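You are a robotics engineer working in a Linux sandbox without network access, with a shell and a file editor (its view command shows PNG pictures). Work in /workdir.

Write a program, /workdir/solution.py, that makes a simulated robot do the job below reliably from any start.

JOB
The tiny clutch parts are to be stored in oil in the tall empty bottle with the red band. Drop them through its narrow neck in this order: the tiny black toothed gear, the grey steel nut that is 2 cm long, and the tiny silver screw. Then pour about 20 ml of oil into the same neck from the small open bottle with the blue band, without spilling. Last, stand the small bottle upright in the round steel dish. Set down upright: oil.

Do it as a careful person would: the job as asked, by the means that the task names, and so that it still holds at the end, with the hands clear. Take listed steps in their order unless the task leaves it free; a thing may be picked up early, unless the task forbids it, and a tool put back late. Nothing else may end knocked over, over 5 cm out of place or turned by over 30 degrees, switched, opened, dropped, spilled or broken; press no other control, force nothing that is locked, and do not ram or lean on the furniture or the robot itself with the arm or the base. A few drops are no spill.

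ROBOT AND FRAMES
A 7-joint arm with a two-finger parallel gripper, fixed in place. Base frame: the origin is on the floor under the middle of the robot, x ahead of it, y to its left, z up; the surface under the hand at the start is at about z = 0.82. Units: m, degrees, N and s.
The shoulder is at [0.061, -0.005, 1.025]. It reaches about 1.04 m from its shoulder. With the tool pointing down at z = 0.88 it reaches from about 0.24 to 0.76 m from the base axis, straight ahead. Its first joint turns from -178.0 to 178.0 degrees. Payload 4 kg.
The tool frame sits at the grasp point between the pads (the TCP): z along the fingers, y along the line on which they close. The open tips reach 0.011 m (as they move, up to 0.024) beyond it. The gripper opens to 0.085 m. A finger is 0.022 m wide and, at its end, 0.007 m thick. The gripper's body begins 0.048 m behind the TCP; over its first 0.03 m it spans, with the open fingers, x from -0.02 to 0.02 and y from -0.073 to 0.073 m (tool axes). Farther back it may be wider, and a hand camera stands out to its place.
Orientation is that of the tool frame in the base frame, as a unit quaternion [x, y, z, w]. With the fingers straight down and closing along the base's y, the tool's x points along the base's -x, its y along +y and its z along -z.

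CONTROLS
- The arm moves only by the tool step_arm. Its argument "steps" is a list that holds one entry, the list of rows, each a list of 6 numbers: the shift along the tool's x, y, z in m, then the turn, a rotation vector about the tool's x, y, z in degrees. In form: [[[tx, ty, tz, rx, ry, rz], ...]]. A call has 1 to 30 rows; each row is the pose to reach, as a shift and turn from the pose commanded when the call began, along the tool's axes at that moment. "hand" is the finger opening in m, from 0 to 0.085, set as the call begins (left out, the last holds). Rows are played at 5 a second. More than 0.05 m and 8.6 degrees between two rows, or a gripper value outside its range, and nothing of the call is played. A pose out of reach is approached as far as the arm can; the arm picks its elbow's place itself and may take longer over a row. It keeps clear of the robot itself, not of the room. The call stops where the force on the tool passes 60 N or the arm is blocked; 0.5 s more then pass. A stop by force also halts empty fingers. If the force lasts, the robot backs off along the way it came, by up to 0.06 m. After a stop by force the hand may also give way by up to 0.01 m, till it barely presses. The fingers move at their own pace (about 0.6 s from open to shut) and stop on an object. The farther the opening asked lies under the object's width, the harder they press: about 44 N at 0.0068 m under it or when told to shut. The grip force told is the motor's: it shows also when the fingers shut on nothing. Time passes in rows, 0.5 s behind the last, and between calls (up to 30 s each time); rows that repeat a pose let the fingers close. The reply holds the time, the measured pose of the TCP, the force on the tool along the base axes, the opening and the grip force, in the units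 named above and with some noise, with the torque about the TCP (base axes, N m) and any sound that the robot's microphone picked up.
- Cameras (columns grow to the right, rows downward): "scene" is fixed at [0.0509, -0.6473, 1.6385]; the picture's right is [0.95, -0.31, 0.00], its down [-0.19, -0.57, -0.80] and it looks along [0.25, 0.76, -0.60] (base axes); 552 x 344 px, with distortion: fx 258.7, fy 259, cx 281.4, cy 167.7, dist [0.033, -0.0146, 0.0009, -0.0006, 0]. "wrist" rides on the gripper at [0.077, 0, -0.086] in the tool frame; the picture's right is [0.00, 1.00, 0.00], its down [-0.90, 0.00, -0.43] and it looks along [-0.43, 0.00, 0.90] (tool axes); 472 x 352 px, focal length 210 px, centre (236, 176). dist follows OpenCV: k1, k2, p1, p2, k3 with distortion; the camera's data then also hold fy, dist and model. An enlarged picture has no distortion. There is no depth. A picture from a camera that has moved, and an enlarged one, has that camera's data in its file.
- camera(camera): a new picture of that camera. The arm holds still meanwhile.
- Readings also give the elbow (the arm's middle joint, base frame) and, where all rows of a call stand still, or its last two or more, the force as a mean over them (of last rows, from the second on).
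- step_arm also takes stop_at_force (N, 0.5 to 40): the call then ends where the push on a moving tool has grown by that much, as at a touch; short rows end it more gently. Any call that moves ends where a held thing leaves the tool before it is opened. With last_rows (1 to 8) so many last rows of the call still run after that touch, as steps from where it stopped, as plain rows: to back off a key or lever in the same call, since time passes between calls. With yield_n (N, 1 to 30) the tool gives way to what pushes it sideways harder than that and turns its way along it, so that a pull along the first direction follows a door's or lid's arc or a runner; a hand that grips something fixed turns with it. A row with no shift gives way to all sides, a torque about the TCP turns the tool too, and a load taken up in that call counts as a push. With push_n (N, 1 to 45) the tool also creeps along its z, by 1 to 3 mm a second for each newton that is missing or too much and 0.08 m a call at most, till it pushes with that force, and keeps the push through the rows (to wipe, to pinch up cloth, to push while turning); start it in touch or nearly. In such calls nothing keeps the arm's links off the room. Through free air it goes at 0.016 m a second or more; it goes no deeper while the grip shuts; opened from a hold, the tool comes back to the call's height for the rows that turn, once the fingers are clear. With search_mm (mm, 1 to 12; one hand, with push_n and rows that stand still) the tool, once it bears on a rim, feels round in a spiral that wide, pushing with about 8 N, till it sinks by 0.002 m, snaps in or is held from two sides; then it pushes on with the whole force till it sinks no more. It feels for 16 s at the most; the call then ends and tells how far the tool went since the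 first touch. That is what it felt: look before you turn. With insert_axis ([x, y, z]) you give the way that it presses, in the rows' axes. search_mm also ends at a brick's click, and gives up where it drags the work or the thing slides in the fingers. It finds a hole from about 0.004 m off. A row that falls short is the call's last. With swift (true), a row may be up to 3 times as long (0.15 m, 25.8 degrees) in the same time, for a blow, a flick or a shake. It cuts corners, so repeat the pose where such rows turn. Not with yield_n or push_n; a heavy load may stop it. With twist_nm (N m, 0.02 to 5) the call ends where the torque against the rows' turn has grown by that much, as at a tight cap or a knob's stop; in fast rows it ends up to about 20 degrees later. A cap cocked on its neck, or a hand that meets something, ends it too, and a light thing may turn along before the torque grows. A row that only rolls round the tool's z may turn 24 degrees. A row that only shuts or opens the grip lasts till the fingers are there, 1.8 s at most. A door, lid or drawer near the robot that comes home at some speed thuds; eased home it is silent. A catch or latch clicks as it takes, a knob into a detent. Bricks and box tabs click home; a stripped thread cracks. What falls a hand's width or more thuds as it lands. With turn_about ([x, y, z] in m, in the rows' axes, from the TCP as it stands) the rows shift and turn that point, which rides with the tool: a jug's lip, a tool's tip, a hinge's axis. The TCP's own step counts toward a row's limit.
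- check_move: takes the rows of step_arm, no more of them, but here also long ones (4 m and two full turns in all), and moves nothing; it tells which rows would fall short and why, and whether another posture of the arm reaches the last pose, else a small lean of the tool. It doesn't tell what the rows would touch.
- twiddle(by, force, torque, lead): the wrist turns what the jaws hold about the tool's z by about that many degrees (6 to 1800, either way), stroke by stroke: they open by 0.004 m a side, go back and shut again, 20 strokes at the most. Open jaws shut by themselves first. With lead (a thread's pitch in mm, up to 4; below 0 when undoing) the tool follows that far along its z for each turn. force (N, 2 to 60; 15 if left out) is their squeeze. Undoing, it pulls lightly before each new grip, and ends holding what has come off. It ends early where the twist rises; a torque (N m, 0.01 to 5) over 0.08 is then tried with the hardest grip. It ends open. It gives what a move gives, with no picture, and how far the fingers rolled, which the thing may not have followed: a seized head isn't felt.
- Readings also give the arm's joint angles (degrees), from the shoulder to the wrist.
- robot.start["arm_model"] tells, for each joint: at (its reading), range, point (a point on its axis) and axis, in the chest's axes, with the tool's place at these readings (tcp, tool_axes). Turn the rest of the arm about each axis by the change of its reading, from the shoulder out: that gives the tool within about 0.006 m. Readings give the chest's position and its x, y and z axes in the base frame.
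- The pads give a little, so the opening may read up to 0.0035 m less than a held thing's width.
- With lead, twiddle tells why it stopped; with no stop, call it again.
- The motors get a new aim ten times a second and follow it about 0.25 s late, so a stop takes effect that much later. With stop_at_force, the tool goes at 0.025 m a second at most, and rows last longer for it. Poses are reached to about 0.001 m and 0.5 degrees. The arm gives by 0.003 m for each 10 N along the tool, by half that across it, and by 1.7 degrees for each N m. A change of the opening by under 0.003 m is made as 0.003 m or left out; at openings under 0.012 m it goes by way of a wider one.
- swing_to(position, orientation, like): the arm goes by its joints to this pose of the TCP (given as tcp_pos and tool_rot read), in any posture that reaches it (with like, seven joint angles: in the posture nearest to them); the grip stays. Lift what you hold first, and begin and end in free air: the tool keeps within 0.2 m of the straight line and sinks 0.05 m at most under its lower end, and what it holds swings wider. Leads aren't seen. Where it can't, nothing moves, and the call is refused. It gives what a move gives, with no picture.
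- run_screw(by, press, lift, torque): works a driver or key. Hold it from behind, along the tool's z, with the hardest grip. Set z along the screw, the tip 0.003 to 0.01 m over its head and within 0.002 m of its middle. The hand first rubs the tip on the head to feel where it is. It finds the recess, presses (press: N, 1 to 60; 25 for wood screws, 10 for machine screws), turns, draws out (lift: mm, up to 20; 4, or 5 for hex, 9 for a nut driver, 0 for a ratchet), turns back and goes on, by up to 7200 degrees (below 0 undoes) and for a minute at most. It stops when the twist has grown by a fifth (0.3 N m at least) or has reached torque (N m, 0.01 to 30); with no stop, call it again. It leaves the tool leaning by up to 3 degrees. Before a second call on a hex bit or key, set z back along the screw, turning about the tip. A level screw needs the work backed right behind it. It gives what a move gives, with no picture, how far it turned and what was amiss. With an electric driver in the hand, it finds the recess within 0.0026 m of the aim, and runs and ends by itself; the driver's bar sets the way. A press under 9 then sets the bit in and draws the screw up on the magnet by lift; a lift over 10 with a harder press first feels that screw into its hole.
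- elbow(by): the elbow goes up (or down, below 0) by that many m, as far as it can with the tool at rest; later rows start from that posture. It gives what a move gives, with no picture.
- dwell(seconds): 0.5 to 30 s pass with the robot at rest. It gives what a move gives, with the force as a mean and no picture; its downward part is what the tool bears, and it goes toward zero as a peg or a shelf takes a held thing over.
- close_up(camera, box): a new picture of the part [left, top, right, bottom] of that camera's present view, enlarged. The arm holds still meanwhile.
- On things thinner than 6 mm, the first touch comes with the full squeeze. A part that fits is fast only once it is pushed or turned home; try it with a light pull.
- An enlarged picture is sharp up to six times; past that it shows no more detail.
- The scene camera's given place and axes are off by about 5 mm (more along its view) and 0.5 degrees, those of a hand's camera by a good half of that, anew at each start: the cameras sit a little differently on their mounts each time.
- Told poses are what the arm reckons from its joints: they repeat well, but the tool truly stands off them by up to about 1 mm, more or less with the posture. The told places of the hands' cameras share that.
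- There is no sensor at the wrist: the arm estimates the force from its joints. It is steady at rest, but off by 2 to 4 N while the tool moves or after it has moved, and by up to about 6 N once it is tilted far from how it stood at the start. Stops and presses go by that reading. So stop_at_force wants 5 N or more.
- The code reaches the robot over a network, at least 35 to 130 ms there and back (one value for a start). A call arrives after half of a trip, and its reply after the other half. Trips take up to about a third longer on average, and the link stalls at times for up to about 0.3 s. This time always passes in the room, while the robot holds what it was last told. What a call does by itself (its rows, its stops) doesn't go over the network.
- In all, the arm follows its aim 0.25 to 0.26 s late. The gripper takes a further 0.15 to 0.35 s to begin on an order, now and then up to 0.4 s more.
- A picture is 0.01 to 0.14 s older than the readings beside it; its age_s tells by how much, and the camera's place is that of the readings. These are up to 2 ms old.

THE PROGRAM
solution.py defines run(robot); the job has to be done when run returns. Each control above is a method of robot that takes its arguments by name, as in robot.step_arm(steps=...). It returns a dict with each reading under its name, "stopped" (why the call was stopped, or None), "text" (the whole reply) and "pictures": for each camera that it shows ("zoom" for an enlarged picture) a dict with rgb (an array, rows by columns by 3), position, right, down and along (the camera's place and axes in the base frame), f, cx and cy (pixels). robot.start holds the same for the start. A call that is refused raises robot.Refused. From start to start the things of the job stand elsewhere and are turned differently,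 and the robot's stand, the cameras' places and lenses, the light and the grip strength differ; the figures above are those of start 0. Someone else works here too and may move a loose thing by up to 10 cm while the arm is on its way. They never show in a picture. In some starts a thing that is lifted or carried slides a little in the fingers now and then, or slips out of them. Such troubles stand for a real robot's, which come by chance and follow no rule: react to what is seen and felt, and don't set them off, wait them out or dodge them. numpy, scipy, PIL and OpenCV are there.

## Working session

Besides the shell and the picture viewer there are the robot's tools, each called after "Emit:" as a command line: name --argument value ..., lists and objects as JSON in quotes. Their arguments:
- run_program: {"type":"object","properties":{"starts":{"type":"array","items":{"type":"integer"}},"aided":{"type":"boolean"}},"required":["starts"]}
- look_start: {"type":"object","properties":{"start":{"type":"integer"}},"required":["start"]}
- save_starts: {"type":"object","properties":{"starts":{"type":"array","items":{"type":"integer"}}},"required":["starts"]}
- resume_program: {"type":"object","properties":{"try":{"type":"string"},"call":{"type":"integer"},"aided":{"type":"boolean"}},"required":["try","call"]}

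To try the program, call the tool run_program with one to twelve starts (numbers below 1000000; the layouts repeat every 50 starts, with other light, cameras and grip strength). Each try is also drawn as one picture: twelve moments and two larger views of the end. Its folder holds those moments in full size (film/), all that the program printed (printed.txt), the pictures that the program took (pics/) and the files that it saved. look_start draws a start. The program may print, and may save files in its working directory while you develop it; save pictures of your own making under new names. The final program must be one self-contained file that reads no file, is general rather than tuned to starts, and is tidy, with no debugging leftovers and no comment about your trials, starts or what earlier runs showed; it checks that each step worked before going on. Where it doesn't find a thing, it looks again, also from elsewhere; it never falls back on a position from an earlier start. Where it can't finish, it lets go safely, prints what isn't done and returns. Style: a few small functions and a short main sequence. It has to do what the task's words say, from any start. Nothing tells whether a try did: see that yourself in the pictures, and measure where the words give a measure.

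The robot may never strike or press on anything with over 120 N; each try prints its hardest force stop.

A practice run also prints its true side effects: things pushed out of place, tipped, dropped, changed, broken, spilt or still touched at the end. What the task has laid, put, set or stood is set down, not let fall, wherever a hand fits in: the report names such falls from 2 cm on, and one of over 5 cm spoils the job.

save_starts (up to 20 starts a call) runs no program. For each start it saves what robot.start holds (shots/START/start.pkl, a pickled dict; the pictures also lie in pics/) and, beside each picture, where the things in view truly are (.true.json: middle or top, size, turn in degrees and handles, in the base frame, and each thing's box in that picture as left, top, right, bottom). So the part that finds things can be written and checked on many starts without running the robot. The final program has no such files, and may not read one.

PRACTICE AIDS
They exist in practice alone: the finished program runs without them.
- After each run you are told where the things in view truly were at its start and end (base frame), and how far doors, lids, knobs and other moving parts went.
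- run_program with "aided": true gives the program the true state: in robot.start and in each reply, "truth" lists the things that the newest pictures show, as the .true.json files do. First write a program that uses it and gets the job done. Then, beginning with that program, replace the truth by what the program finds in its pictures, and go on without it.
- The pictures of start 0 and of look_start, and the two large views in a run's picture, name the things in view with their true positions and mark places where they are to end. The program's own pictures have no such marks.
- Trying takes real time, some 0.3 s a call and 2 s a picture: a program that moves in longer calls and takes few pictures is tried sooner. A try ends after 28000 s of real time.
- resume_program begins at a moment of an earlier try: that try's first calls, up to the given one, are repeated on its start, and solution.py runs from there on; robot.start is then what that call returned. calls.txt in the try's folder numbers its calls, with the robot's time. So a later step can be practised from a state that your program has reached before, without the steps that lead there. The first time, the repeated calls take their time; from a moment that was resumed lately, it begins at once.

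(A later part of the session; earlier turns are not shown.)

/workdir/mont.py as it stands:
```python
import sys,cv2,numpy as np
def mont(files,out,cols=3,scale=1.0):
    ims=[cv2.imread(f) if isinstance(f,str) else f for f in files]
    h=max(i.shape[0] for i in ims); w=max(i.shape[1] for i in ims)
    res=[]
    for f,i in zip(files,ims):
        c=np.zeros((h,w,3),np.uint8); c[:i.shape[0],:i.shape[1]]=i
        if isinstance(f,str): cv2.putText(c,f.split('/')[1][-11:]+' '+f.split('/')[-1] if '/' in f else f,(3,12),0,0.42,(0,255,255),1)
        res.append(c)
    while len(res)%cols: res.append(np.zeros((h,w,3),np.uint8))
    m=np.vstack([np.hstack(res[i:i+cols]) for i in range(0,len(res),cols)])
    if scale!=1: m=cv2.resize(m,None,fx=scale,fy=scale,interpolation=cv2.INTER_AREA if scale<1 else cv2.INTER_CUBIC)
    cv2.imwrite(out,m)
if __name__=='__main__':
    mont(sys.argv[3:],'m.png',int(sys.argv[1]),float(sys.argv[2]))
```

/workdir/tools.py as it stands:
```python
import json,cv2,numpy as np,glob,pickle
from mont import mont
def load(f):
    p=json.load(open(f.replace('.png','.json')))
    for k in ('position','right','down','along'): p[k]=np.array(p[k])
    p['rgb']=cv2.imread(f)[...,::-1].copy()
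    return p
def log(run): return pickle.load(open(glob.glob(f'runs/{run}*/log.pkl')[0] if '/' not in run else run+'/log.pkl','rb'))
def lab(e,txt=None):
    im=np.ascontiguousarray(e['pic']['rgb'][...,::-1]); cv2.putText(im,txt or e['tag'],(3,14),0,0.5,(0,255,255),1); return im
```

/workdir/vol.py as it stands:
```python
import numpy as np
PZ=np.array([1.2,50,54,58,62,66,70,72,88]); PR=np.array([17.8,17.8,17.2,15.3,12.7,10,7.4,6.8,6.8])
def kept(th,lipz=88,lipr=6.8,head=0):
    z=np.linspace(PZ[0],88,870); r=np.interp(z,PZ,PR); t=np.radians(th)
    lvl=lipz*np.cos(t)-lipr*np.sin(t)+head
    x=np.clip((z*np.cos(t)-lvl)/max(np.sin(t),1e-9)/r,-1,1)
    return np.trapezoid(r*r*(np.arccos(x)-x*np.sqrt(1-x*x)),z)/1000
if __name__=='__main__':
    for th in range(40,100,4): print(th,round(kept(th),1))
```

Emit:
run_program --starts '[0,3,7]' --aided true

```text
start 0: the program ran to its end; ended at 48 s after 33 calls; force stops 0; side effects: none; picture: runs/013_start0/film.png
truly, at the start (base frame, m): fuel bottle middle [0.377, -0.053, 0.904], turned -76.0 degrees; shock oil bottle middle [0.348, 0.44, 0.864], turned 131.0 degrees; steel parts dish middle [0.549, -0.203, 0.832], turned -93.0 degrees; front foam wheel middle [0.616, 0.273, 0.85], turned -57.0 degrees; exhaust coupler middle [0.655, 0.215, 0.833], turned -90.0 degrees; front left suspension arm middle [0.652, 0.289, 0.841], turned to -0.0 degrees (shut 0.0, open 4.0); front belt pulley middle [0.671, 0.237, 0.842], turned to 1.4 degrees (shut 0.0, open 360.0); exhaust coupler middle [0.668, 0.2, 0.833], turned -90.0 degrees; exhaust coupler middle [0.681, 0.183, 0.833], turned -90.0 degrees
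truly, at the end (base frame, m): fuel bottle middle [0.377, -0.053, 0.904], turned -76.0 degrees; shock oil bottle middle [0.348, 0.44, 0.864], turned 131.0 degrees; steel parts dish middle [0.549, -0.203, 0.832], turned -93.0 degrees; nitro engine middle [0.702, -0.087, 0.865], turned -110.0 degrees; exhaust coupler middle [0.655, 0.215, 0.833], turned -90.0 degrees; exhaust coupler middle [0.668, 0.2, 0.833], turned -90.0 degrees; exhaust coupler middle [0.681, 0.183, 0.833], turned -90.0 degrees; front foam wheel middle [0.616, 0.273, 0.85], turned -57.0 degrees; flywheel middle [0.695, 0.146, 0.826], turned -54.0 degrees; clutch bell middle [0.722, 0.108, 0.833], turned -90.0 degrees; rear foam wheel middle [0.759, 0.054, 0.85], turned -57.0 degrees; battery box lid middle [0.718, 0.21, 0.86], turned -57.0 degrees
truly, parts that move: front left suspension arm turns from 0 (shut) to 4 (open) degrees: -0 at the start, -0 to -0 on the way, -0 at the end; front belt pulley turns from 0 (shut) to 360 (open) degrees: 1.4 at the start, 1.4 to 1.4 on the way, 1.4 at the end; rear belt pulley turns from 0 (shut) to 360 (open) degrees: 1.9 at the start, 1.9 to 1.9 on the way, 1.9 at the end; front left steering knuckle turns from -18 (shut) to 18 (open) degrees: -0 at the start, -0 to -0 on the way, -0 at the end; front left tie rod turns from -20 (shut) to 20 (open) degrees: 0 at the start, 0 to 0 on the way, 0 at the end; tank lid turns from 0 (shut) to 85 (open) degrees: -0 at the start, -0 to -0 on the way, -0 at the end

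start 3: the program ran to its end; ended at 74 s after 51 calls; force stops 0; side effects: none; picture: runs/013_start3/film.png
truly, at the start (base frame, m): fuel bottle middle [0.473, 0.177, 0.904], turned -148.0 degrees; shock oil bottle middle [0.385, 0.199, 0.864], turned -162.0 degrees; steel parts dish middle [0.612, -0.254, 0.832], turned 69.0 degrees
truly, at the end (base frame, m): fuel bottle middle [0.473, 0.177, 0.904], turned -148.0 degrees; shock oil bottle middle [0.385, 0.199, 0.864], turned -162.0 degrees; steel parts dish middle [0.612, -0.254, 0.832], turned 69.0 degrees; clutch shoe middle [0.717, 0.046, 0.822], turned -51.0 degrees; clutch shoe middle [0.719, 0.072, 0.822], turned -54.0 degrees; front foam wheel middle [0.666, 0.223, 0.85], turned -57.0 degrees; exhaust coupler middle [0.705, 0.165, 0.833], turned -90.0 degrees; exhaust coupler middle [0.717, 0.15, 0.833], turned -90.0 degrees; exhaust coupler middle [0.731, 0.133, 0.833], turned -90.0 degrees; flywheel middle [0.745, 0.096, 0.826], turned -54.0 degrees; front belt pulley middle [0.721, 0.187, 0.842], turned to 1.4 degrees (shut 0.0, open 360.0); clutch bell middle [0.772, 0.058, 0.833], turned -90.0 degrees; front left suspension arm middle [0.702, 0.239, 0.841], turned to -0.0 degrees (shut 0.0, open 4.0); nitro engine middle [0.752, -0.137, 0.865], turned -110.0 degrees
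truly, parts that move: front belt pulley turns from 0 (shut) to 360 (open) degrees: 1.4 at the start, 1.4 to 1.4 on the way, 1.4 at the end; front left suspension arm turns from 0 (shut) to 4 (open) degrees: -0 at the start, -0 to -0 on the way, -0 at the end; tank lid turns from 0 (shut) to 85 (open) degrees: -0 at the start, -0 to -0 on the way, -0 at the end

start 7: the program ran to its end; ended at 137 s after 92 calls; force stops 0; side effects: none; picture: runs/013_start7/film.png
truly, at the start (base frame, m): fuel bottle middle [0.379, -0.131, 0.904], turned 176.0 degrees; shock oil bottle middle [0.466, -0.111, 0.864], turned 80.0 degrees; steel parts dish middle [0.547, -0.218, 0.832], turned 107.0 degrees
truly, at the end (base frame, m): pinion gear middle [0.654, 0.039, 0.824], turned -90.0 degrees; fuel bottle middle [0.379, -0.131, 0.904], turned 176.0 degrees; clutch nut middle [0.669, 0.054, 0.83], turned -80.0 degrees; clutch screw middle [0.579, 0.077, 0.822], turned -95.0 degrees; shock oil bottle middle [0.466, -0.111, 0.864], turned 80.0 degrees; steel parts dish middle [0.547, -0.218, 0.832], turned 107.0 degrees; front foam wheel middle [0.616, 0.173, 0.85], turned -57.0 degrees; exhaust coupler middle [0.655, 0.115, 0.833], turned -90.0 degrees; exhaust coupler middle [0.667, 0.1, 0.833], turned -90.0 degrees; front left steering knuckle middle [0.624, 0.178, 0.85], turned to -0.0 degrees (shut -18.0, open 18.0); front belt pulley middle [0.671, 0.137, 0.842], turned to 1.4 degrees (shut 0.0, open 360.0); exhaust coupler middle [0.681, 0.083, 0.833], turned -90.0 degrees; front left tie rod middle [0.67, 0.168, 0.849], turned to 0.0 degrees (shut -20.0, open 20.0); clutch shoe middle [0.669, 0.022, 0.822], turned -54.0 degrees;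 battery box lid middle [0.717, 0.11, 0.86], turned -57.0 degrees; front left suspension arm middle [0.652, 0.189, 0.841], turned to -0.0 degrees (shut 0.0, open 4.0)
truly, parts that move: front belt pulley turns from 0 (shut) to 360 (open) degrees: 1.4 at the start, 1.4 to 1.4 on the way, 1.4 at the end; front left suspension arm turns from 0 (shut) to 4 (open) degrees: -0 at the start, -0 to -0 on the way, -0 at the end; tank lid turns from 0 (shut) to 85 (open) degrees: -0 at the start, -0 to -0 on the way, -0 at the end; front left steering knuckle turns from -18 (shut) to 18 (open) degrees: -0 at the start, -0 to -0 on the way, -0 at the end; front left tie rod turns from -20 (shut) to 20 (open) degrees: 0 at the start, 0 to 0 on the way, 0 at the end
```

```bash
cd /workdir && for s in 0 3 7; do echo == $s; cat runs/013_start$s/log.txt | cut -c1-200; echo; done; python3 -c "
from tools import *
ims=[]
for s in (0,7):
    L=log(f'013_start{s}')
    ims+=[lab(e,f'{s} '+e['tag']) for e in L if 'screw' in e['tag']][:10]
mont([i[76:276,136:336] if 0 else i for i in ims],'m.png',5,0.7)
"
```

```text
== 0
swing [ 13.  19.   0.  73.  -0.  88. -13.] [13.0, 19.0, 0.5, 73.2, -0.1, 87.8, -12.4] [0.1952, 0.0259, 1.4231] 8.8
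grip ([0.58, 0.166, 0.822], -90.0, 12) 0.0 0.0088 43.4 [0.5802, 0.1669, 0.844] [-1.7, 0.7, 2.3]
  held 0.0088 ([0.58, 0.166, 0.853], -91.0, 4)
  over 0.0085 ([0.399, 0.0, 1.043], -90.0, 3)
  put 0.0085 ([0.56, 0.163, 0.827], -104.0, 3)
stopped stopped in row 2: the held thing left the tool; the commande [0.5614, 0.1633, 0.8483] 41.9
grip ([0.56, 0.163, 0.822], -103.0, 12) -13.0 0.0 31.2 [0.5614, 0.1633, 0.8483] [-0.5, 0.4, 1.1]
  held 0.0 ([0.56, 0.164, 0.822], -101.0, 12)
  over 0.0 ([0.56, 0.164, 0.822], -101.0, 12)
LOST

== 3
swing [ 13.  19.   0.  73.  -0.  88. -13.] [13.8, 19.0, 1.9, 73.5, -0.8, 87.5, -12.0] [0.195, 0.027, 1.4232] 7.4
grip ([0.63, 0.116, 0.822], -90.0, 12) 0.0 0.0088 35.2 [0.6298, 0.1148, 0.8443] [-0.5, 1.2, -0.7]
  held 0.0088 ([0.63, 0.114, 0.852], -90.0, 5)
  over 0.0084 ([0.4, 0.0, 1.044], -90.0, 3)
  put 0.0084 ([0.62, 0.13, 0.827], -110.0, 3)
grip ([0.619, 0.129, 0.822], -110.0, 12) -20.0 0.0088 35.3 [0.6187, 0.128, 0.8444] [0.4, 2.5, 0.2]
  held 0.0088 ([0.619, 0.127, 0.856], -110.0, 14)
  over 0.0088 ([0.399, 0.0, 1.047], -90.0, 13)
  put 0.0084 ([0.613, 0.131, 0.837], -114.0, 3)
grip ([0.613, 0.13, 0.822], -113.0, 12) -23.0 0.0 27.8 [0.613, 0.129, 0.8444] [-0.4, 1.0, -1.3]
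  held 0.0 ([0.613, 0.13, 0.822], -113.0, 12)
  over 0.0 ([0.613, 0.13, 0.822], -113.0, 12)
LOST

== 7
swing [ 13.  19.   0.  73.  -0.  88. -13.] [14.1, 18.7, 2.0, 73.7, -0.5, 87.3, -12.1] [0.1929, 0.0278, 1.4229] 8.4
grip ([0.58, 0.066, 0.822], -90.0, 12) 0.0 0.0088 23.1 [0.5792, 0.0656, 0.8441] [0.5, -2.0, 5.2]
  held 0.0088 ([0.58, 0.066, 0.852], -90.0, 11)
  over 0.0088 ([0.4, 0.001, 1.044], -90.0, 10)
  put 0.0088 ([0.578, 0.057, 0.826], -84.0, 10)
grip ([0.578, 0.056, 0.822], -85.0, 12) 5.0 0.0092 6.3 [0.5767, 0.057, 0.8442] [1.1, 0.2, 3.4]
  held 0.0092 ([0.578, 0.056, 0.853], -85.0, 16)
  over 0.0092 ([0.401, 0.0, 1.045], -89.0, 15)
  put 0.0092 ([0.567, 0.077, 0.827], -101.0, 15)
grip ([0.567, 0.077, 0.822], -101.0, 12) -11.0 0.0088 22.7 [0.5658, 0.0773, 0.844] [1.0, -0.4, 4.6]
  held 0.0088 ([0.566, 0.077, 0.85], -102.0, 12)
  over 0.0088 ([0.4, 0.001, 1.042], -90.0, 12)
  put 0.0088 ([0.573, 0.076, 0.825], -75.0, 12)
grip ([0.573, 0.075, 0.822], -75.0, 12) 15.0 0.0088 23.1 [0.5724, 0.0747, 0.844] [1.0, -0.9, 3.0]
  held 0.0088 ([0.573, 0.076, 0.852], -76.0, 11)
  over 0.0088 ([0.4, 0.001, 1.044], -90.0, 11)
  put 0.0088 ([0.564, 0.075, 0.827], -66.0, 10)
grip ([0.564, 0.074, 0.822], -65.0, 12) 25.0 0.0088 23.0 [0.5635, 0.0739, 0.8442] [0.7, -1.5, 3.9]
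  held 0.0088 ([0.563, 0.075, 0.851], -65.0, 5)
  over 0.0088 ([0.401, 0.0, 1.043], -90.0, 5)
  put 0.0088 ([0.579, 0.078, 0.826], -95.0, 5)
```

View /workdir/m.png

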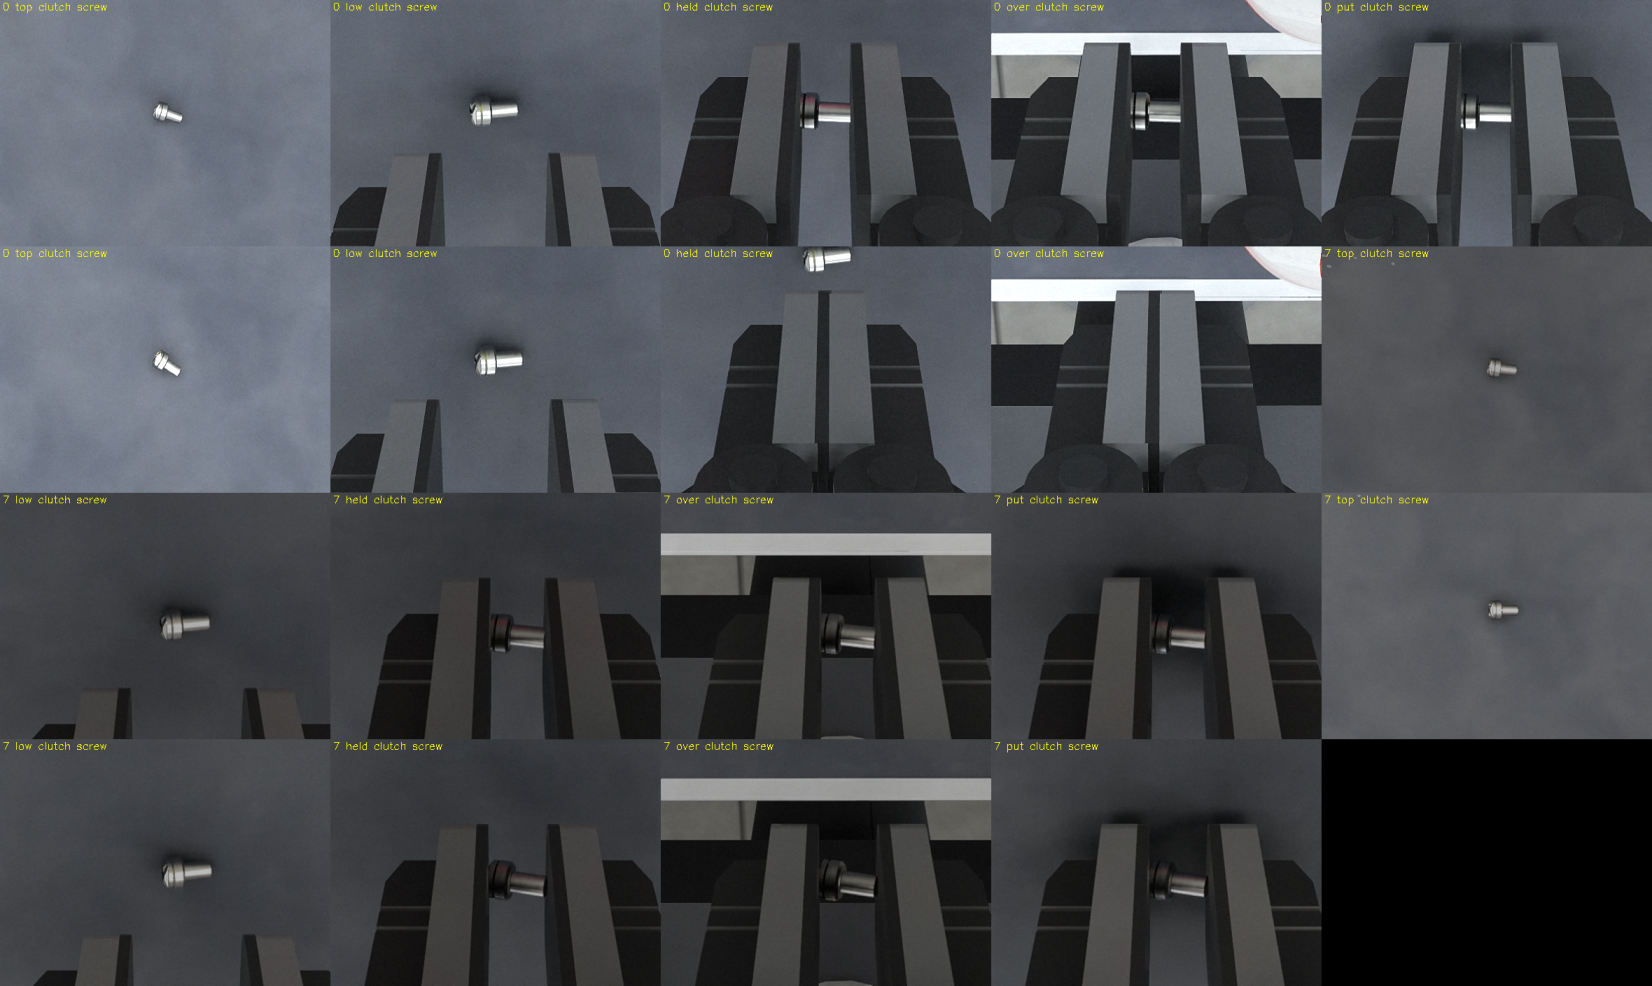

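```bash
cd /workdir && python3 -c "
from tools import *
ims=[]
for s in (3,):
    L=log(f'013_start{s}')
    for e in L: print(e['tag'],e['p'],e['width'],e['clock'],[(t['centre']) for t in e['truth'] if 'screw' in t['name']])
    ims+=[lab(e,f'{s} '+e['tag']) for e in L if 'screw' in e['tag']][5:15]
mont(ims,'m.png',5,0.6)
"; sed -n 30,51p runs/013_start3/calls.txt | cut -c1-150 | tr '\n' ';'; echo;  sed -n 18,33p runs/013_start0/calls.txt | tr '\n' ';'
```

```text
parts [0.5004 0.1    1.0994] 0.0853 7.4 [[0.63, 0.116, 0.822]]
top clutch screw [0.5541 0.1004 1.0405] 0.0164 9.1 [[0.63, 0.116, 0.822]]
low clutch screw [0.6298 0.1145 0.8792] 0.0164 12.3 [[0.63, 0.116, 0.822]]
held clutch screw [0.6296 0.1149 0.8738] 0.0088 18.8 [[0.63, 0.114, 0.852]]
over clutch screw [0.3995 0.     1.0662] 0.0084 23.6 [[0.4, 0.0, 1.044]]
put clutch screw [0.6197 0.1301 0.8487] 0.0084 28.6 [[0.62, 0.13, 0.827]]
top clutch screw [0.545  0.1123 1.0406] 0.0164 33.9 [[0.619, 0.129, 0.822]]
low clutch screw [0.6186 0.128  0.8797] 0.0164 37.5 [[0.619, 0.129, 0.822]]
held clutch screw [0.6184 0.1281 0.8742] 0.0088 43.9 [[0.619, 0.127, 0.856]]
over clutch screw [3.9910e-01 1.0000e-04 1.0657e+00] 0.0088 48.7 [[0.399, 0.0, 1.047]]
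put clutch screw [0.6131 0.1317 0.8484] 0.0084 53.8 [[0.613, 0.131, 0.837]]
top clutch screw [0.5378 0.1131 1.0403] 0.0159 59.0 [[0.613, 0.13, 0.822]]
low clutch screw [0.6127 0.1289 0.8792] 0.0159 62.6 []
held clutch screw [0.6127 0.1291 0.874 ] 0.0 69.2 []
over clutch screw [3.9930e-01 2.0000e-04 1.0658e+00] 0.0 74.1 []
30 44.0 s close_up;31 46.1 s step_arm;32 48.7 s step_arm;33 48.8 s close_up;34 51.4 s step_arm;35 53.8 s step_arm;36 53.8 s close_up;37 55.8 s step_arm;38 57.2 s step_arm;39 59.0 s step_arm;40 59.1 s close_up;41 60.9 s step_arm;42 62.6 s step_arm;43 62.7 s close_up;44 63.9 s step_arm;45 65.5 s step_arm;46 67.6 s step_arm;47 69.2 s step_arm;48 69.4 s close_up;49 71.5 s step_arm;50 74.1 s step_arm;51 74.2 s close_up;
18 29.1 s close_up;19 31.1 s step_arm;20 32.5 s step_arm;21 34.0 s step_arm;22 34.1 s close_up;23 35.6 s step_arm;24 37.4 s step_arm;25 37.4 s close_up;26 38.6 s step_arm;27 40.1 s step_arm;28 41.9 s step_arm;29 43.4 s step_arm;30 43.4 s close_up;31 45.6 s step_arm;32 47.9 s step_arm;33 48.0 s close_up;
```

View /workdir/m.png

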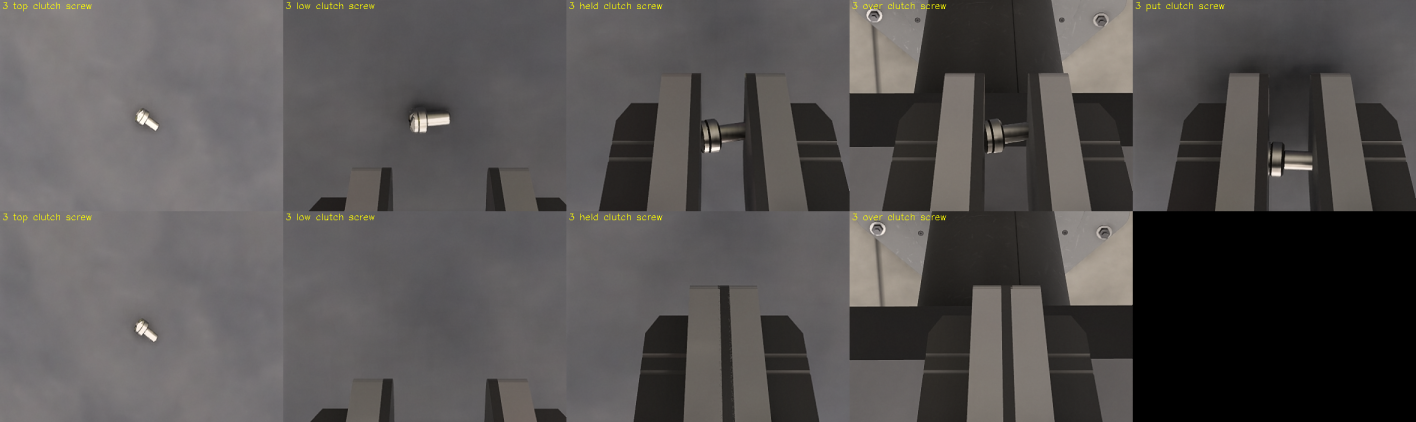

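```bash
cd /workdir
ls runs/010_start21/pics | grep png | tr '\n' ' '; sed -n '/^def run/,$p' runs/010_start21/solution.py; python3 -c "
from tools import *
ims=[]
for s in (0,7):
    L=log(f'012_start{s}')
    ims+=[lab(e,f'{s} '+e['tag']) for e in L if e['tag'][:4] in('into',)]
    ims+=[lab(e,f'{s} '+e['tag']) for e in L if e['tag'] in('over clutch nut','drop clutch nut')]
mont(ims,'m.png',5,0.7)
"
```

```text
000_scene.png 000_wrist.png 004_wrist.png 005_zoom.png 010_wrist.png 011_zoom.png 015_wrist.png 018_zoom.png 020_zoom.png 021_zoom.png 024_zoom.png 026_zoom.png 027_zoom.png 029_zoom.png 032_zoom.png 033_zoom.png 035_zoom.png 037_zoom.png 038_zoom.png 041_zoom.png 043_zoom.png 044_zoom.png 046_zoom.png 049_zoom.png 050_zoom.png 052_zoom.png 054_zoom.png 055_zoom.png 058_zoom.png 060_zoom.png 061_zoom.png 063_zoom.png 066_zoom.png 067_zoom.png 069_zoom.png 071_zoom.png 072_zoom.png 075_wrist.png 076_wrist.png 084_wrist.png 085_zoom.png def run(robot):
    a=Arm(robot); sc=robot.start['pictures']['scene']
    F=np.array(find(robot.start,'fuel bottle')['centre']); S=np.array(find(robot.start,'shock oil bottle')['centre'])
    D=np.array(find(robot.start,'steel parts dish')['centre'])
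    G=np.array([S[0],S[1],0.82+GH]); N=np.array([F[0],F[1],0.988])
    for dl in range(0,130,10):
        az=radial(S)+dl; R=facing(az,PHI)
        if posture(G,R)[3]<130: break
    print(dl,posture(G,R))
    pre=G-R.apply([0,0,0.07])
    swing(a,pre+[0,0,0.15],R)
    a.go(pre,hand=0.06); zoom_at(robot,wrist(robot),S,2.5)
    a.go(G,step=0.015); a.hand(0.02)
    print(a.last['width'],a.last['finger_force'])
    a.go(G+[0,0,0.2],step=0.02)
    zoom_at(robot,wrist(robot),a.p+[0,0,0.035],2.5)
    az2=radial(N)
    P,R=pour_pose(N,az2,40,up=0.05)
    a.path([(P+[0,0,0.03],R),(P,R)],step=0.025,turn=4); print(a.last['joint angles'],a.last['elbow'])
    pic=wrist(robot)
    cam=a.R.inv().apply(pic['position']-a.p); box=[118,110,354,286]
    for th in (50,58,64,68,72,75,78,81,84,87):
        a.path([pour_pose(N,az2,th)],step=0.01,turn=1)
        robot.close_up(camera='wrist',box=box)
        r=robot.dwell(seconds=2); print(th,r['clock'],r['mean force'],r['joint angles'])
        robot.close_up(camera='wrist',box=box)
        zoom_at(robot,sc,N-[0,0,0.065],5,'scene')
    a.path([pour_pose(N,az2,60),pour_pose(N,az2,40,up=0.05)],step=0.01,turn=3)
    print([t for t in wrist(robot) and robot.camera(camera='wrist')['truth'] if 'bottle' in t['name']])
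    R=facing(radial(D),PHI); P=np.array([D[0],D[1],0.827+GH])
    a.path([(a.p+[0,0,0.05],a.R),([P[0],P[1],1.08],R),(P+[0,0,0.01],R)],step=0.025,turn=4); print(a.last['joint angles'],a.last['elbow'])
    r=a.go(P-[0,0,0.012],step=0.002,stop_at_force=6); print(r['text'])
    a.hand(0.06); a.go(a.p-R.apply([0,0,0.07]),step=0.015)
    zoom_at(robot,wrist(robot),P,2.5)
```

View /workdir/m.png

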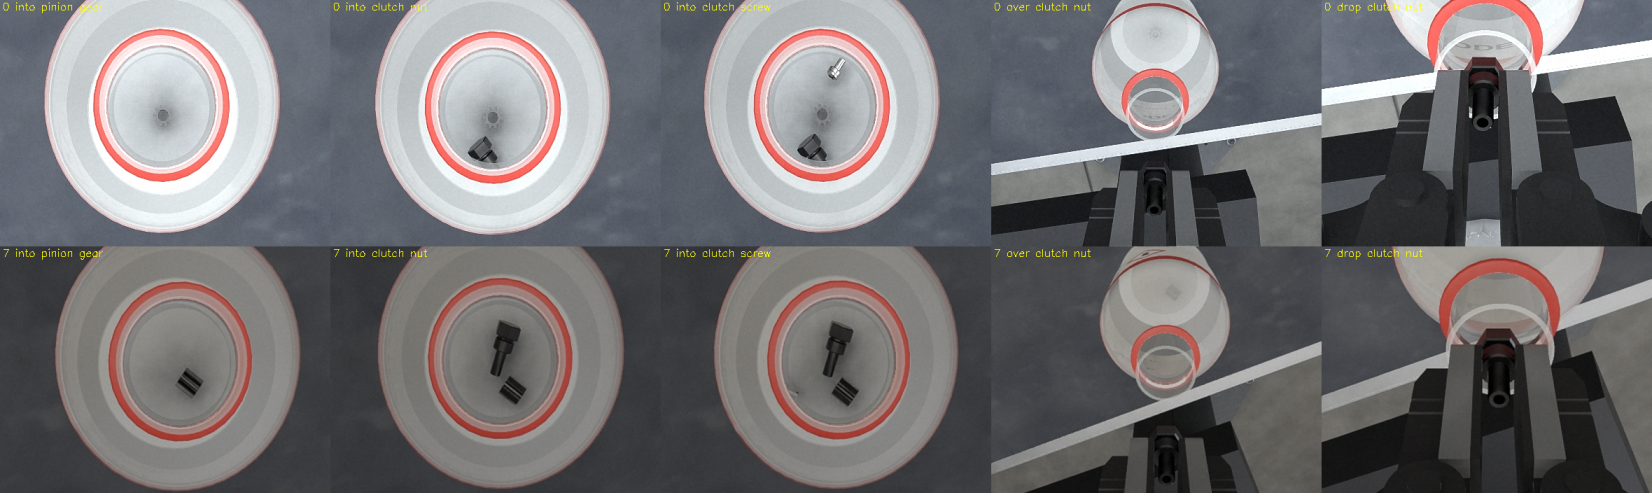

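```bash
cd /workdir && sed -n '/^PHI/,/^def run/p' runs/010_start21/solution.py; python3 mont.py 4 0.85 $(for n in 005 011 018 035 052 054 060 063 066 069 071 085; do echo runs/010_start21/pics/${n}_zoom.png; done)
```

```text
PHI=40; GH=0.035
def u(az): return np.array([np.cos(np.radians(az)),np.sin(np.radians(az)),0])
def radial(P): return np.degrees(np.arctan2(P[1],P[0]-0.06))
def pour_pose(N,az,th,back=0.003,up=None):
    t=np.radians(th); f=u(az); Z=np.array([0,0,1.])
    axis=np.cos(t)*Z+np.sin(t)*f; out=np.cos(t)*f-np.sin(t)*Z
    up=0.005+max(0,0.018*np.cos(t)) if up is None else up
    lip=N-back*f+up*Z
    return lip-0.0075*out-(0.088-GH)*axis, facing(az,PHI+th)
def run(robot):
```

View /workdir/m.png

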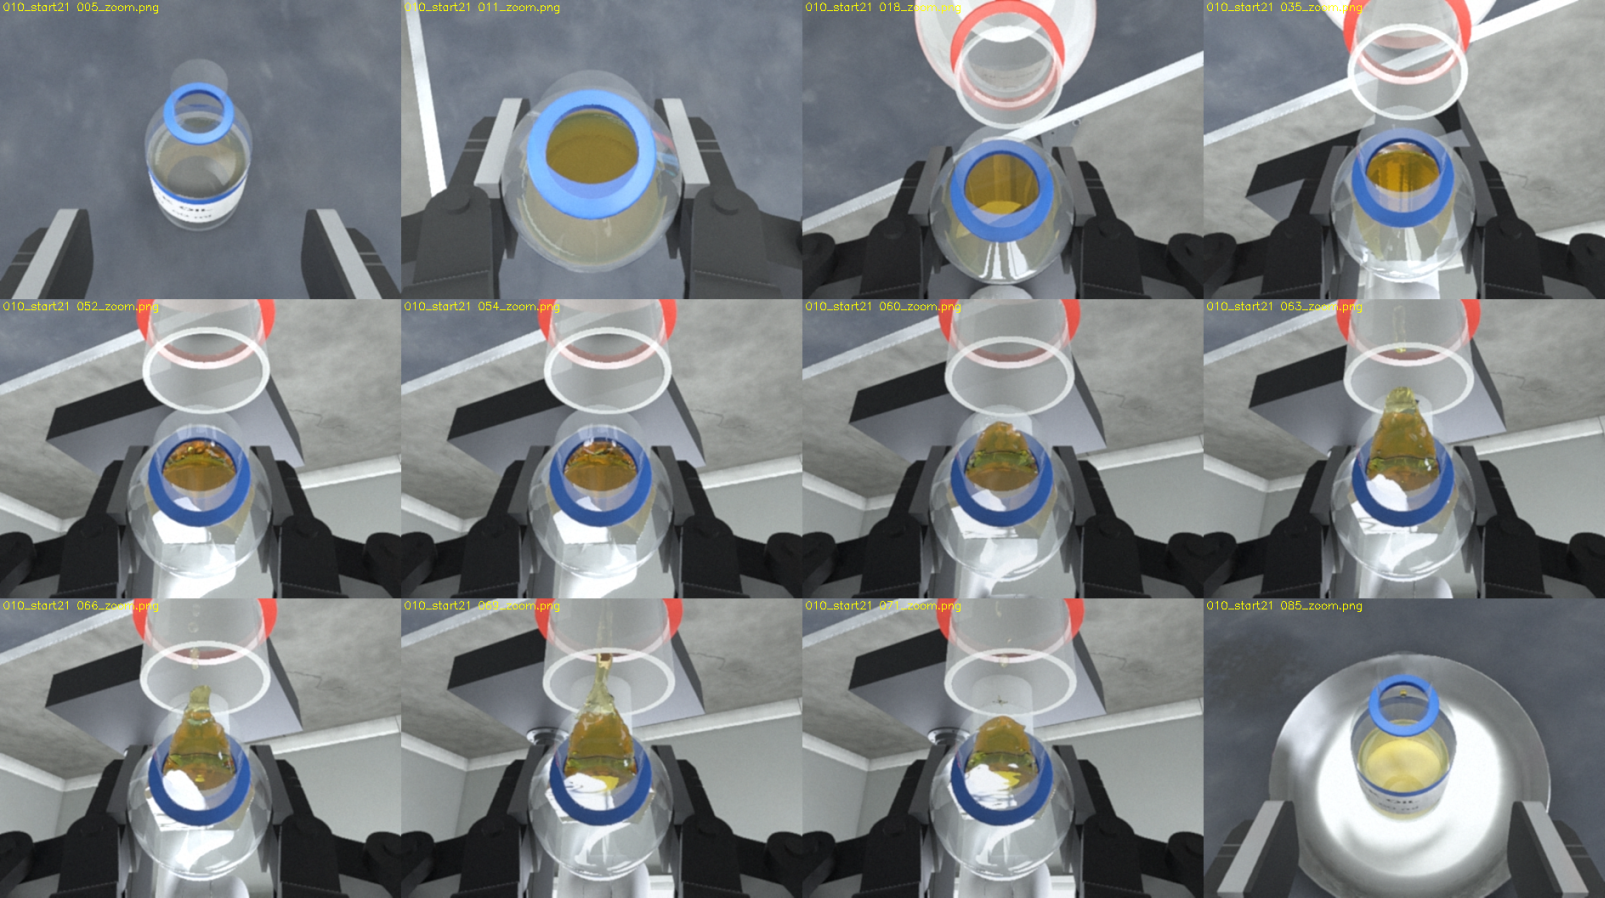

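```bash
cd /workdir && python3 - <<'E'
import pickle,numpy as np
from scipy.spatial.transform import Rotation as Rot
np.set_printoptions(precision=4,suppress=True,linewidth=200)
for s in range(0,30,3):
    st=pickle.load(open(f'shots/{s}/start.pkl','rb')); p=st['pictures']['wrist']; R=Rot.from_quat(st['tool_rot'])
    print(s,np.array(st['tcp_pos']),R.inv().apply(np.array(p['position'])-st['tcp_pos']),R.inv().apply(p['along']),p['f'],p['cx'],p['cy'],p['rgb'].shape,p.get('dist'),np.array(st['pictures']['scene']['position']))
print(st.keys()); print(p.keys()); print(st['arm_model'])
E
python3 vol.py | tr '\n' ';'
```

```text
0 [0.4219 0.182  1.1991] [ 0.0754 -0.0001 -0.0864] [-0.4305  0.0013  0.9025] 209.5 236.0 176.0 (352, 472, 3) None [ 0.0509 -0.6473  1.6385]
3 [0.2352 0.2939 1.2234] [ 0.0757 -0.0007 -0.0864] [-0.4308 -0.0021  0.9024] 209.5 236.0 176.0 (352, 472, 3) None [ 0.3988 -0.6478  1.6379]
6 [ 0.3511 -0.1351  1.2394] [ 0.0766  0.0012 -0.0866] [-0.431   0.0001  0.9024] 209.5 236.0 176.0 (352, 472, 3) None [ 0.0525 -0.4996  1.478 ]
9 [0.3625 0.2591 1.1992] [ 0.0756 -0.0009 -0.0865] [-0.4311 -0.0019  0.9023] 209.5 236.0 176.0 (352, 472, 3) None [ 0.3996 -0.6475  1.478 ]
12 [ 0.3243 -0.191   1.1993] [ 0.0754 -0.0007 -0.0866] [-0.4318 -0.0007  0.902 ] 209.5 236.0 176.0 (352, 472, 3) None [0.4001 0.6476 1.6379]
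15 [0.375  0.0319 1.199 ] [ 0.0753  0.0009 -0.0866] [-0.4314 -0.001   0.9022] 209.5 236.0 176.0 (352, 472, 3) None [ 0.3999 -0.4979  1.6377]
18 [0.3751 0.266  1.1997] [ 0.0769  0.001  -0.0869] [-0.4291  0.0003  0.9033] 209.5 236.0 176.0 (352, 472, 3) None [ 0.0516 -0.6479  1.4781]
21 [ 0.2677 -0.2644  1.1989] [ 0.0779  0.0004 -0.0866] [-0.4309 -0.0007  0.9023] 209.5 236.0 176.0 (352, 472, 3) None [0.4006 0.6472 1.4783]
24 [ 0.3263 -0.1867  1.2329] [ 0.0755 -0.0011 -0.0867] [-0.4312  0.0014  0.9022] 209.5 236.0 176.0 (352, 472, 3) None [ 0.4002 -0.6474  1.4781]
27 [ 0.2809 -0.2499  1.1992] [ 0.0769 -0.0014 -0.0865] [-0.4319  0.0003  0.9019] 209.5 236.0 176.0 (352, 472, 3) None [0.3995 0.497  1.4786]
dict_keys(['stopped', 'text', 'clock', 'tcp_pos', 'tool_rot', 'wrist_force', 'ft_torque', 'width', 'finger_force', 'joint angles', 'elbow', 'chest position', 'chest axes', 'pictures', 'arm_model'])
dict_keys(['position', 'right', 'down', 'along', 'f', 'cx', 'cy', 'age_s', 'rgb'])
{'at': [-25.1, 3.11, 25.87, 75.48, -1.4, 101.72, -129.36], 'range': [[-175.0, 175.0], [-126.0, 126.0], [-175.0, 175.0], [2.0, 145.0], [-175.0, 175.0], [-117.0, 117.0], [-175.0, 175.0]], 'point': [[0.06, 0.0, -0.1284], [0.0577, -0.0049, 0.0], [0.0653, -0.0155, 0.2101], [0.0806, -0.0163, 0.42], [0.215, -0.1701, 0.4622], [0.2809, -0.2502, 0.4837], [0.2811, -0.25, 0.3162]], 'axis': [[0.0, 0.0, 1.0], [0.4241, 0.9056, 0.0], [-0.0491, 0.023, -0.9985], [0.7761, 0.6301, -0.0236], [-0.6209, 0.7571, -0.2031], [0.7732, 0.6341, 0.0003], [-0.0002, -0.0002, 1.0]], 'slides': [False, False, False, False, False, False, False], 'tcp': [0.2811, -0.25, 0.1742], 'tool_axes': [[-1.0, 0.0, -0.0002], [0.0, 1.0, 0.0002], [0.0002, 0.0002, -1.0]]}
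40 62.6;44 62.5;48 62.3;52 62.2;56 61.7;60 60.6;64 58.8;68 56.1;72 51.9;76 45.2;80 36.9;84 28.1;88 19.5;92 11.5;96 4.9;
```

```bash
mkdir -p /workdir/src && cd /workdir && cat > src/a_head.py <<'E'
"""Drop the gear, the nut and the screw into the tall bottle, pour oil on them, stand the oil bottle in the dish."""
from collections import namedtuple

import cv2
import numpy as np
from scipy.optimize import least_squares
from scipy.spatial.transform import Rotation as Rot

TABLE = 0.82
UP = np.array([0.0, 0.0, 1.0])
SHOULDER = np.array([0.06, 0.0, 1.025])
UPPER_ARM, FOREARM, WRIST_TO_TCP = 0.4208, 0.3143, 0.3095
CAMERA_PLACE = np.array([0.0764, 0.0, -0.0866])
CAMERA_TURN = Rot.from_euler("YZ", [-25.53, 90], degrees=True)
FOCAL, FRAME = 209.5, np.array([472, 352])
E
cat > src/c_view.py <<'E'


# ---------------------------------------------------------------- pictures

class View:
    """A wrist picture with its camera's pose, corrected by the error of the camera's mount."""

    def __init__(self, picture, tcp, error):
        self.picture, self.tcp = picture, np.array(tcp)
        self.rgb = picture["rgb"].astype(np.float32)
        told = Rot.from_matrix(np.column_stack([picture["right"], picture["down"], picture["along"]]))
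        self.tool = told * CAMERA_TURN.inv()
        self.origin = self.tcp + self.tool.apply(CAMERA_PLACE + error[:3])
        self.axes = (told * Rot.from_rotvec(error[3:])).as_matrix()
        self.f, self.middle = picture["f"], np.array([picture["cx"], picture["cy"]]) - 0.5

    def pixels(self, points):
        local = (points - self.origin) @ self.axes
        return self.middle + self.f * local[..., :2] / np.maximum(local[..., 2:], 1e-6)

    def points(self, pixels, on, normal=UP):
        """Where the rays through the pixels meet the plane that holds the point `on`."""
        rays = np.insert((pixels - self.middle) / self.f, 2, 1.0, axis=-1) @ self.axes.T
        return self.origin + rays * (((on - self.origin) @ normal) / (rays @ normal))[..., None]

    def sample(self, image, points):
        """The image's values at a grid of points in the room; NaN outside the picture."""
        return cv2.remap(image, self.pixels(points).astype(np.float32), None, cv2.INTER_LINEAR,
                         borderValue=(np.nan,) * 3)

    def plan(self, height, step):
        """A grid of points at this height that covers the picture."""
        corners = self.points(FRAME * np.array([[0, 0], [0, 1], [1, 0], [1, 1]]), height * UP)
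        x, y = (np.arange(low, high, step) for low, high in zip(corners.min(0)[:2], corners.max(0)[:2]))
        return np.stack(np.meshgrid(x, y, [height], indexing="ij"), -1)[:, :, 0]


def redness(rgb):
    return (rgb[..., 0] - rgb[..., 1:].max(-1)) / (rgb[..., 0] + 30)


def blueness(rgb):
    return (rgb[..., 2] - rgb[..., 0]) / (rgb[..., 2] + 30)


Collar = namedtuple("Collar", "name colour radius width top thickness")
RED = Collar("tall bottle", redness, 0.015, 0.003, 0.1525, 0.003)
BLUE = Collar("oil bottle", blueness, 0.011, 0.0034, 0.0715, 0.002)


def disc(radius, reach, step):
    """A square image, `reach` to each side, that is 1 within `radius` of its middle."""
    n = np.arange(-round(reach / step), round(reach / step) + 1) * step
    return np.clip((radius - np.hypot(*np.meshgrid(n, n))) / step + 0.5, 0, 1).astype(np.float32)


def collar_guesses(view, collar, step=0.001):
    """The likeliest places of a coloured ring at the collar's height, as (score, point)."""
    grid = view.plan(TABLE + collar.top, step)
    colour = np.nan_to_num(view.sample(collar.colour(view.rgb), grid))
    hole, inner, outer, gap, beyond = (disc(collar.radius + d, collar.radius + 0.005, step)
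                                       for d in (-collar.width - 0.002, -collar.width, 0, 0.0015, 0.0045))
    hole, ring, around = (cv2.filter2D(colour, -1, k / k.sum()) for k in (hole, outer - inner, beyond - gap))
    score = ring - np.maximum(hole, around)
    peaks = (score == cv2.dilate(score, np.ones((21, 21)))) & (score > 0.08)
    return list(zip(score[peaks], grid[peaks]))


def circle(centre, radii, turn=Rot.identity(), count=90):
    angles = np.linspace(0, 2 * np.pi, count, endpoint=False)
    spokes = turn.apply(np.column_stack([np.cos(angles), np.sin(angles), 0 * angles]))
    return centre + spokes[:, None] * np.reshape(radii, (-1, 1))


def outer_edge(view, image, centre, radius, span, least, turn=Rot.identity()):
    """Pixels at which the image falls most steeply on spokes that cross a circle."""
    radii = radius + np.linspace(-span, span, 61)
    spokes = circle(centre, radii, turn)
    profile = cv2.GaussianBlur(view.sample(image, spokes), (7, 1), 1.2)
    fall = np.nan_to_num(profile[:, :-6] - profile[:, 6:])
    weight = np.maximum(fall - 0.6 * fall.max(1, keepdims=True), 0)
    weight[np.abs(np.arange(fall.shape[1]) - fall.argmax(1)[:, None]) > 5] = 0
    good = fall.max(1) > least
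    return view.pixels((spokes[good, 3:-3] * weight[good, :, None]).sum(1) / weight[good].sum(1)[:, None])


def collar_misfit(view, edge, centre, collar, axis=UP):
    """How far the edge pixels lie outside the outline of the collar whose top is at `centre`, in mm."""
    faces = (centre, centre - collar.thickness * axis)
    reach = [np.linalg.norm(view.points(edge, face, axis) - face, axis=1) for face in faces]
    return 1000 * (np.minimum(*reach) - collar.radius)


def fit_collar(view, collar, guess, turn=Rot.identity()):
    """The middle of the collar's top near `guess`, and its edge pixels; None if no such ring is there."""
    centre, axis, colour = np.array(guess), turn.apply(UP), collar.colour(view.rgb)
    for span in (0.004, 0.002):
        edge = outer_edge(view, colour, centre, collar.radius, span, 0.1, turn)
        if len(edge) < 30:
            return None
        fit = least_squares(lambda c: collar_misfit(view, edge, c, collar, axis), centre, loss="cauchy", f_scale=0.15)
        centre = fit.x
    close = np.abs(fit.fun) < 0.3
    return (centre, edge[close]) if close.sum() >= 30 else None


def mount_error(sightings, centre):
    """The error of the camera's mount that best explains sightings of the red collar, and the misfit left."""
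    def misfits(x):
        top = np.r_[x[6:], TABLE + RED.top]
        return np.concatenate([collar_misfit(View(view.picture, view.tcp, x[:6]), edge, top, RED)
                               for view, edge in sightings] + [x[:3] / 0.003, x[3:6] / 0.005])
    fit = least_squares(misfits, np.r_[np.zeros(6), centre[:2]], x_scale=0.001, diff_step=None)
    return fit.x[:6], np.sqrt(np.mean(fit.fun ** 2))
E
cat > t_ring.py <<'E'
exec(open('src/a_head.py').read()+open('src/c_view.py').read())
from tools import *
np.set_printoptions(precision=4,suppress=True,linewidth=200)
def tr(L,n):
    for e in L:
        for t in e['truth']:
            if t['name']==n: return np.array(t['centre'])
RUNS=[f'012_start{s}' for s in (0,1,3,5,6,7,8,9,13,19)]
if __name__=='__main__':
  for r in RUNS:
    L=log('runs/'+r); Z=np.zeros(6)
    for col,n in ((RED,'fuel bottle'),(BLUE,'shock oil bottle')):
        g=[]
        for e in L:
            if e['tag']=='survey': g+=collar_guesses(View(e['pic'],e['p'],Z),col)
        g.sort(key=lambda a:-a[0]); T=tr(L,n)
        print(r,n[:5],[(round(float(s),2),round(1000*float(np.hypot(*(p-T)[:2])))) for s,p in g[:6]])
E
python3 t_ring.py
```

```text
012_start0 fuel  [(0.27, 388), (0.21, 4), (0.21, 425), (0.21, 430), (0.19, 379), (0.16, 517)]
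012_start0 shock [(0.36, 4), (0.22, 460), (0.18, 572), (0.18, 553), (0.16, 581), (0.15, 828)]
012_start1 fuel  [(0.38, 338), (0.29, 337), (0.23, 334), (0.21, 317), (0.19, 328), (0.18, 6)]
012_start1 shock [(0.26, 7), (0.19, 307), (0.18, 328), (0.18, 6), (0.17, 310), (0.15, 299)]
012_start3 fuel  [(0.22, 322), (0.19, 4), (0.18, 319), (0.17, 294), (0.16, 295), (0.16, 301)]
012_start3 shock [(0.41, 4), (0.34, 4), (0.23, 490), (0.21, 472), (0.19, 482), (0.17, 495)]
012_start5 fuel  [(0.28, 2), (0.22, 399), (0.18, 551), (0.17, 415), (0.17, 3), (0.16, 394)]
012_start5 shock [(0.43, 2), (0.19, 417), (0.18, 377), (0.18, 401), (0.16, 410), (0.16, 395)]
012_start6 fuel  [(0.2, 278), (0.2, 254), (0.16, 273), (0.15, 257), (0.15, 4), (0.14, 247)]
012_start6 shock [(0.37, 3), (0.22, 407), (0.22, 358), (0.22, 644), (0.19, 383), (0.19, 383)]
012_start7 fuel  [(0.18, 398), (0.16, 384), (0.15, 517), (0.15, 4), (0.15, 420), (0.15, 376)]
012_start7 shock [(0.34, 4), (0.22, 511), (0.17, 705), (0.16, 3), (0.16, 712), (0.15, 382)]
012_start8 fuel  [(0.25, 248), (0.23, 249), (0.18, 253), (0.18, 231), (0.15, 236), (0.15, 285)]
012_start8 shock [(0.22, 3), (0.22, 358), (0.21, 433), (0.2, 474), (0.17, 462), (0.16, 248)]
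012_start9 fuel  [(0.21, 371), (0.19, 437), (0.19, 380), (0.17, 514), (0.16, 359), (0.15, 423)]
012_start9 shock [(0.3, 1), (0.28, 329), (0.25, 327), (0.22, 338), (0.21, 3), (0.18, 655)]
012_start13 fuel  [(0.22, 2), (0.21, 360), (0.18, 433), (0.16, 369), (0.16, 337), (0.16, 475)]
012_start13 shock [(0.39, 275), (0.32, 4), (0.28, 1), (0.24, 295), (0.22, 385), (0.2, 319)]
012_start19 fuel  [(0.23, 456), (0.22, 6), (0.21, 412), (0.19, 450), (0.18, 425), (0.18, 546)]
012_start19 shock [(0.41, 7), (0.22, 324), (0.18, 370), (0.17, 361), (0.16, 387), (0.15, 347)]
```

```bash
cd /workdir && python3 - <<'E'
s=open('src/c_view.py').read()
a=s.index('def disc('); b=s.index('def circle(')
s=s[:a]+'''def ring_scores(image, step, inside, outside, cap, sectors=12):
    """At each place, how much a band of radii exceeds a band farther out, taken sector by sector."""
    n = np.arange(-round(outside[1] / step), round(outside[1] / step) + 1) * step
    radius, angle = np.hypot(*np.meshgrid(n, n)), np.arctan2(*np.meshgrid(n, n))
    score = 0
    for k in range(sectors):
        sector = np.floor(angle / (2 * np.pi) * sectors) % sectors == k
        high, low = (sector & (radius > a) & (radius < b) for a, b in (inside, outside))
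        score += np.clip(cv2.filter2D(image, -1, high / high.sum() - low / low.sum()) / cap, -1, 1) / sectors
    return score


def peaks(score, grid, least):
    best = (score == cv2.dilate(score, np.ones((21, 21)))) & (score > least)
    return list(zip(score[best], grid[best]))


def collar_guesses(view, collar, step=0.001):
    """Places where a ring of the collar's colour and size shows at the collar's height, as (score, point)."""
    grid, r = view.plan(TABLE + collar.top, step), collar.radius
    colour = np.nan_to_num(view.sample(collar.colour(view.rgb), grid))
    score = ring_scores(colour, step, (r - collar.width, r), (r + 0.001, r + 0.004), 0.2)
    hole = cv2.blur(colour, (9, 9))
    return peaks(score - np.maximum(hole - 0.25, 0), grid, 0.3)


'''+s[b:]
open('src/c_view.py','w').write(s)
E
python3 t_ring.py
```

```text
012_start0 fuel  [(0.85, 5), (0.77, 450), (0.75, 411), (0.72, 294), (0.65, 538), (0.64, 359)]
012_start0 shock [(1.0, 3), (1.0, 4), (1.0, 4), (1.0, 4), (1.0, 5), (1.0, 5)]
012_start1 fuel  [(0.84, 7), (0.75, 270), (0.68, 202), (0.65, 377), (0.63, 211), (0.62, 327)]
012_start1 shock [(1.0, 7), (0.82, 6), (0.79, 385), (0.73, 212), (0.71, 283), (0.67, 274)]
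012_start3 fuel  [(0.81, 4), (0.75, 275), (0.71, 207), (0.62, 319), (0.59, 292), (0.58, 320)]
012_start3 shock [(1.0, 6), (1.0, 5), (1.0, 5), (1.0, 4), (1.0, 4), (1.0, 4)]
012_start5 fuel  [(0.88, 1), (0.71, 487), (0.68, 323), (0.66, 394), (0.61, 468), (0.61, 475)]
012_start5 shock [(1.0, 2), (1.0, 3), (1.0, 1), (1.0, 2), (1.0, 2), (0.82, 405)]
012_start6 fuel  [(0.72, 4), (0.67, 312), (0.65, 670), (0.64, 280), (0.63, 173), (0.62, 229)]
012_start6 shock [(1.0, 526), (1.0, 3), (1.0, 4), (1.0, 2), (1.0, 3), (0.95, 654)]
012_start7 fuel  [(0.76, 482), (0.75, 4), (0.66, 436), (0.66, 452), (0.65, 462), (0.62, 362)]
012_start7 shock [(1.0, 4), (1.0, 5), (1.0, 4), (1.0, 5), (0.86, 535), (0.84, 443)]
012_start8 fuel  [(0.73, 452), (0.62, 496), (0.6, 121), (0.6, 530), (0.59, 158), (0.59, 222)]
012_start8 shock [(0.94, 2), (0.84, 494), (0.82, 469), (0.79, 419), (0.77, 776), (0.75, 311)]
012_start9 fuel  [(0.69, 3), (0.67, 574), (0.67, 430), (0.64, 289), (0.61, 513), (0.61, 361)]
012_start9 shock [(1.0, 2), (1.0, 1), (0.91, 330), (0.82, 365), (0.81, 358), (0.76, 635)]
012_start13 fuel  [(0.89, 2), (0.7, 282), (0.69, 455), (0.66, 344), (0.63, 396), (0.61, 348)]
012_start13 shock [(1.0, 4), (1.0, 4), (1.0, 3), (1.0, 1), (0.9, 560), (0.82, 456)]
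012_start19 fuel  [(0.77, 6), (0.7, 595), (0.68, 5), (0.66, 480), (0.61, 389), (0.61, 326)]
012_start19 shock [(1.0, 7), (1.0, 6), (1.0, 7), (1.0, 7), (0.97, 620), (0.97, 717)]
```

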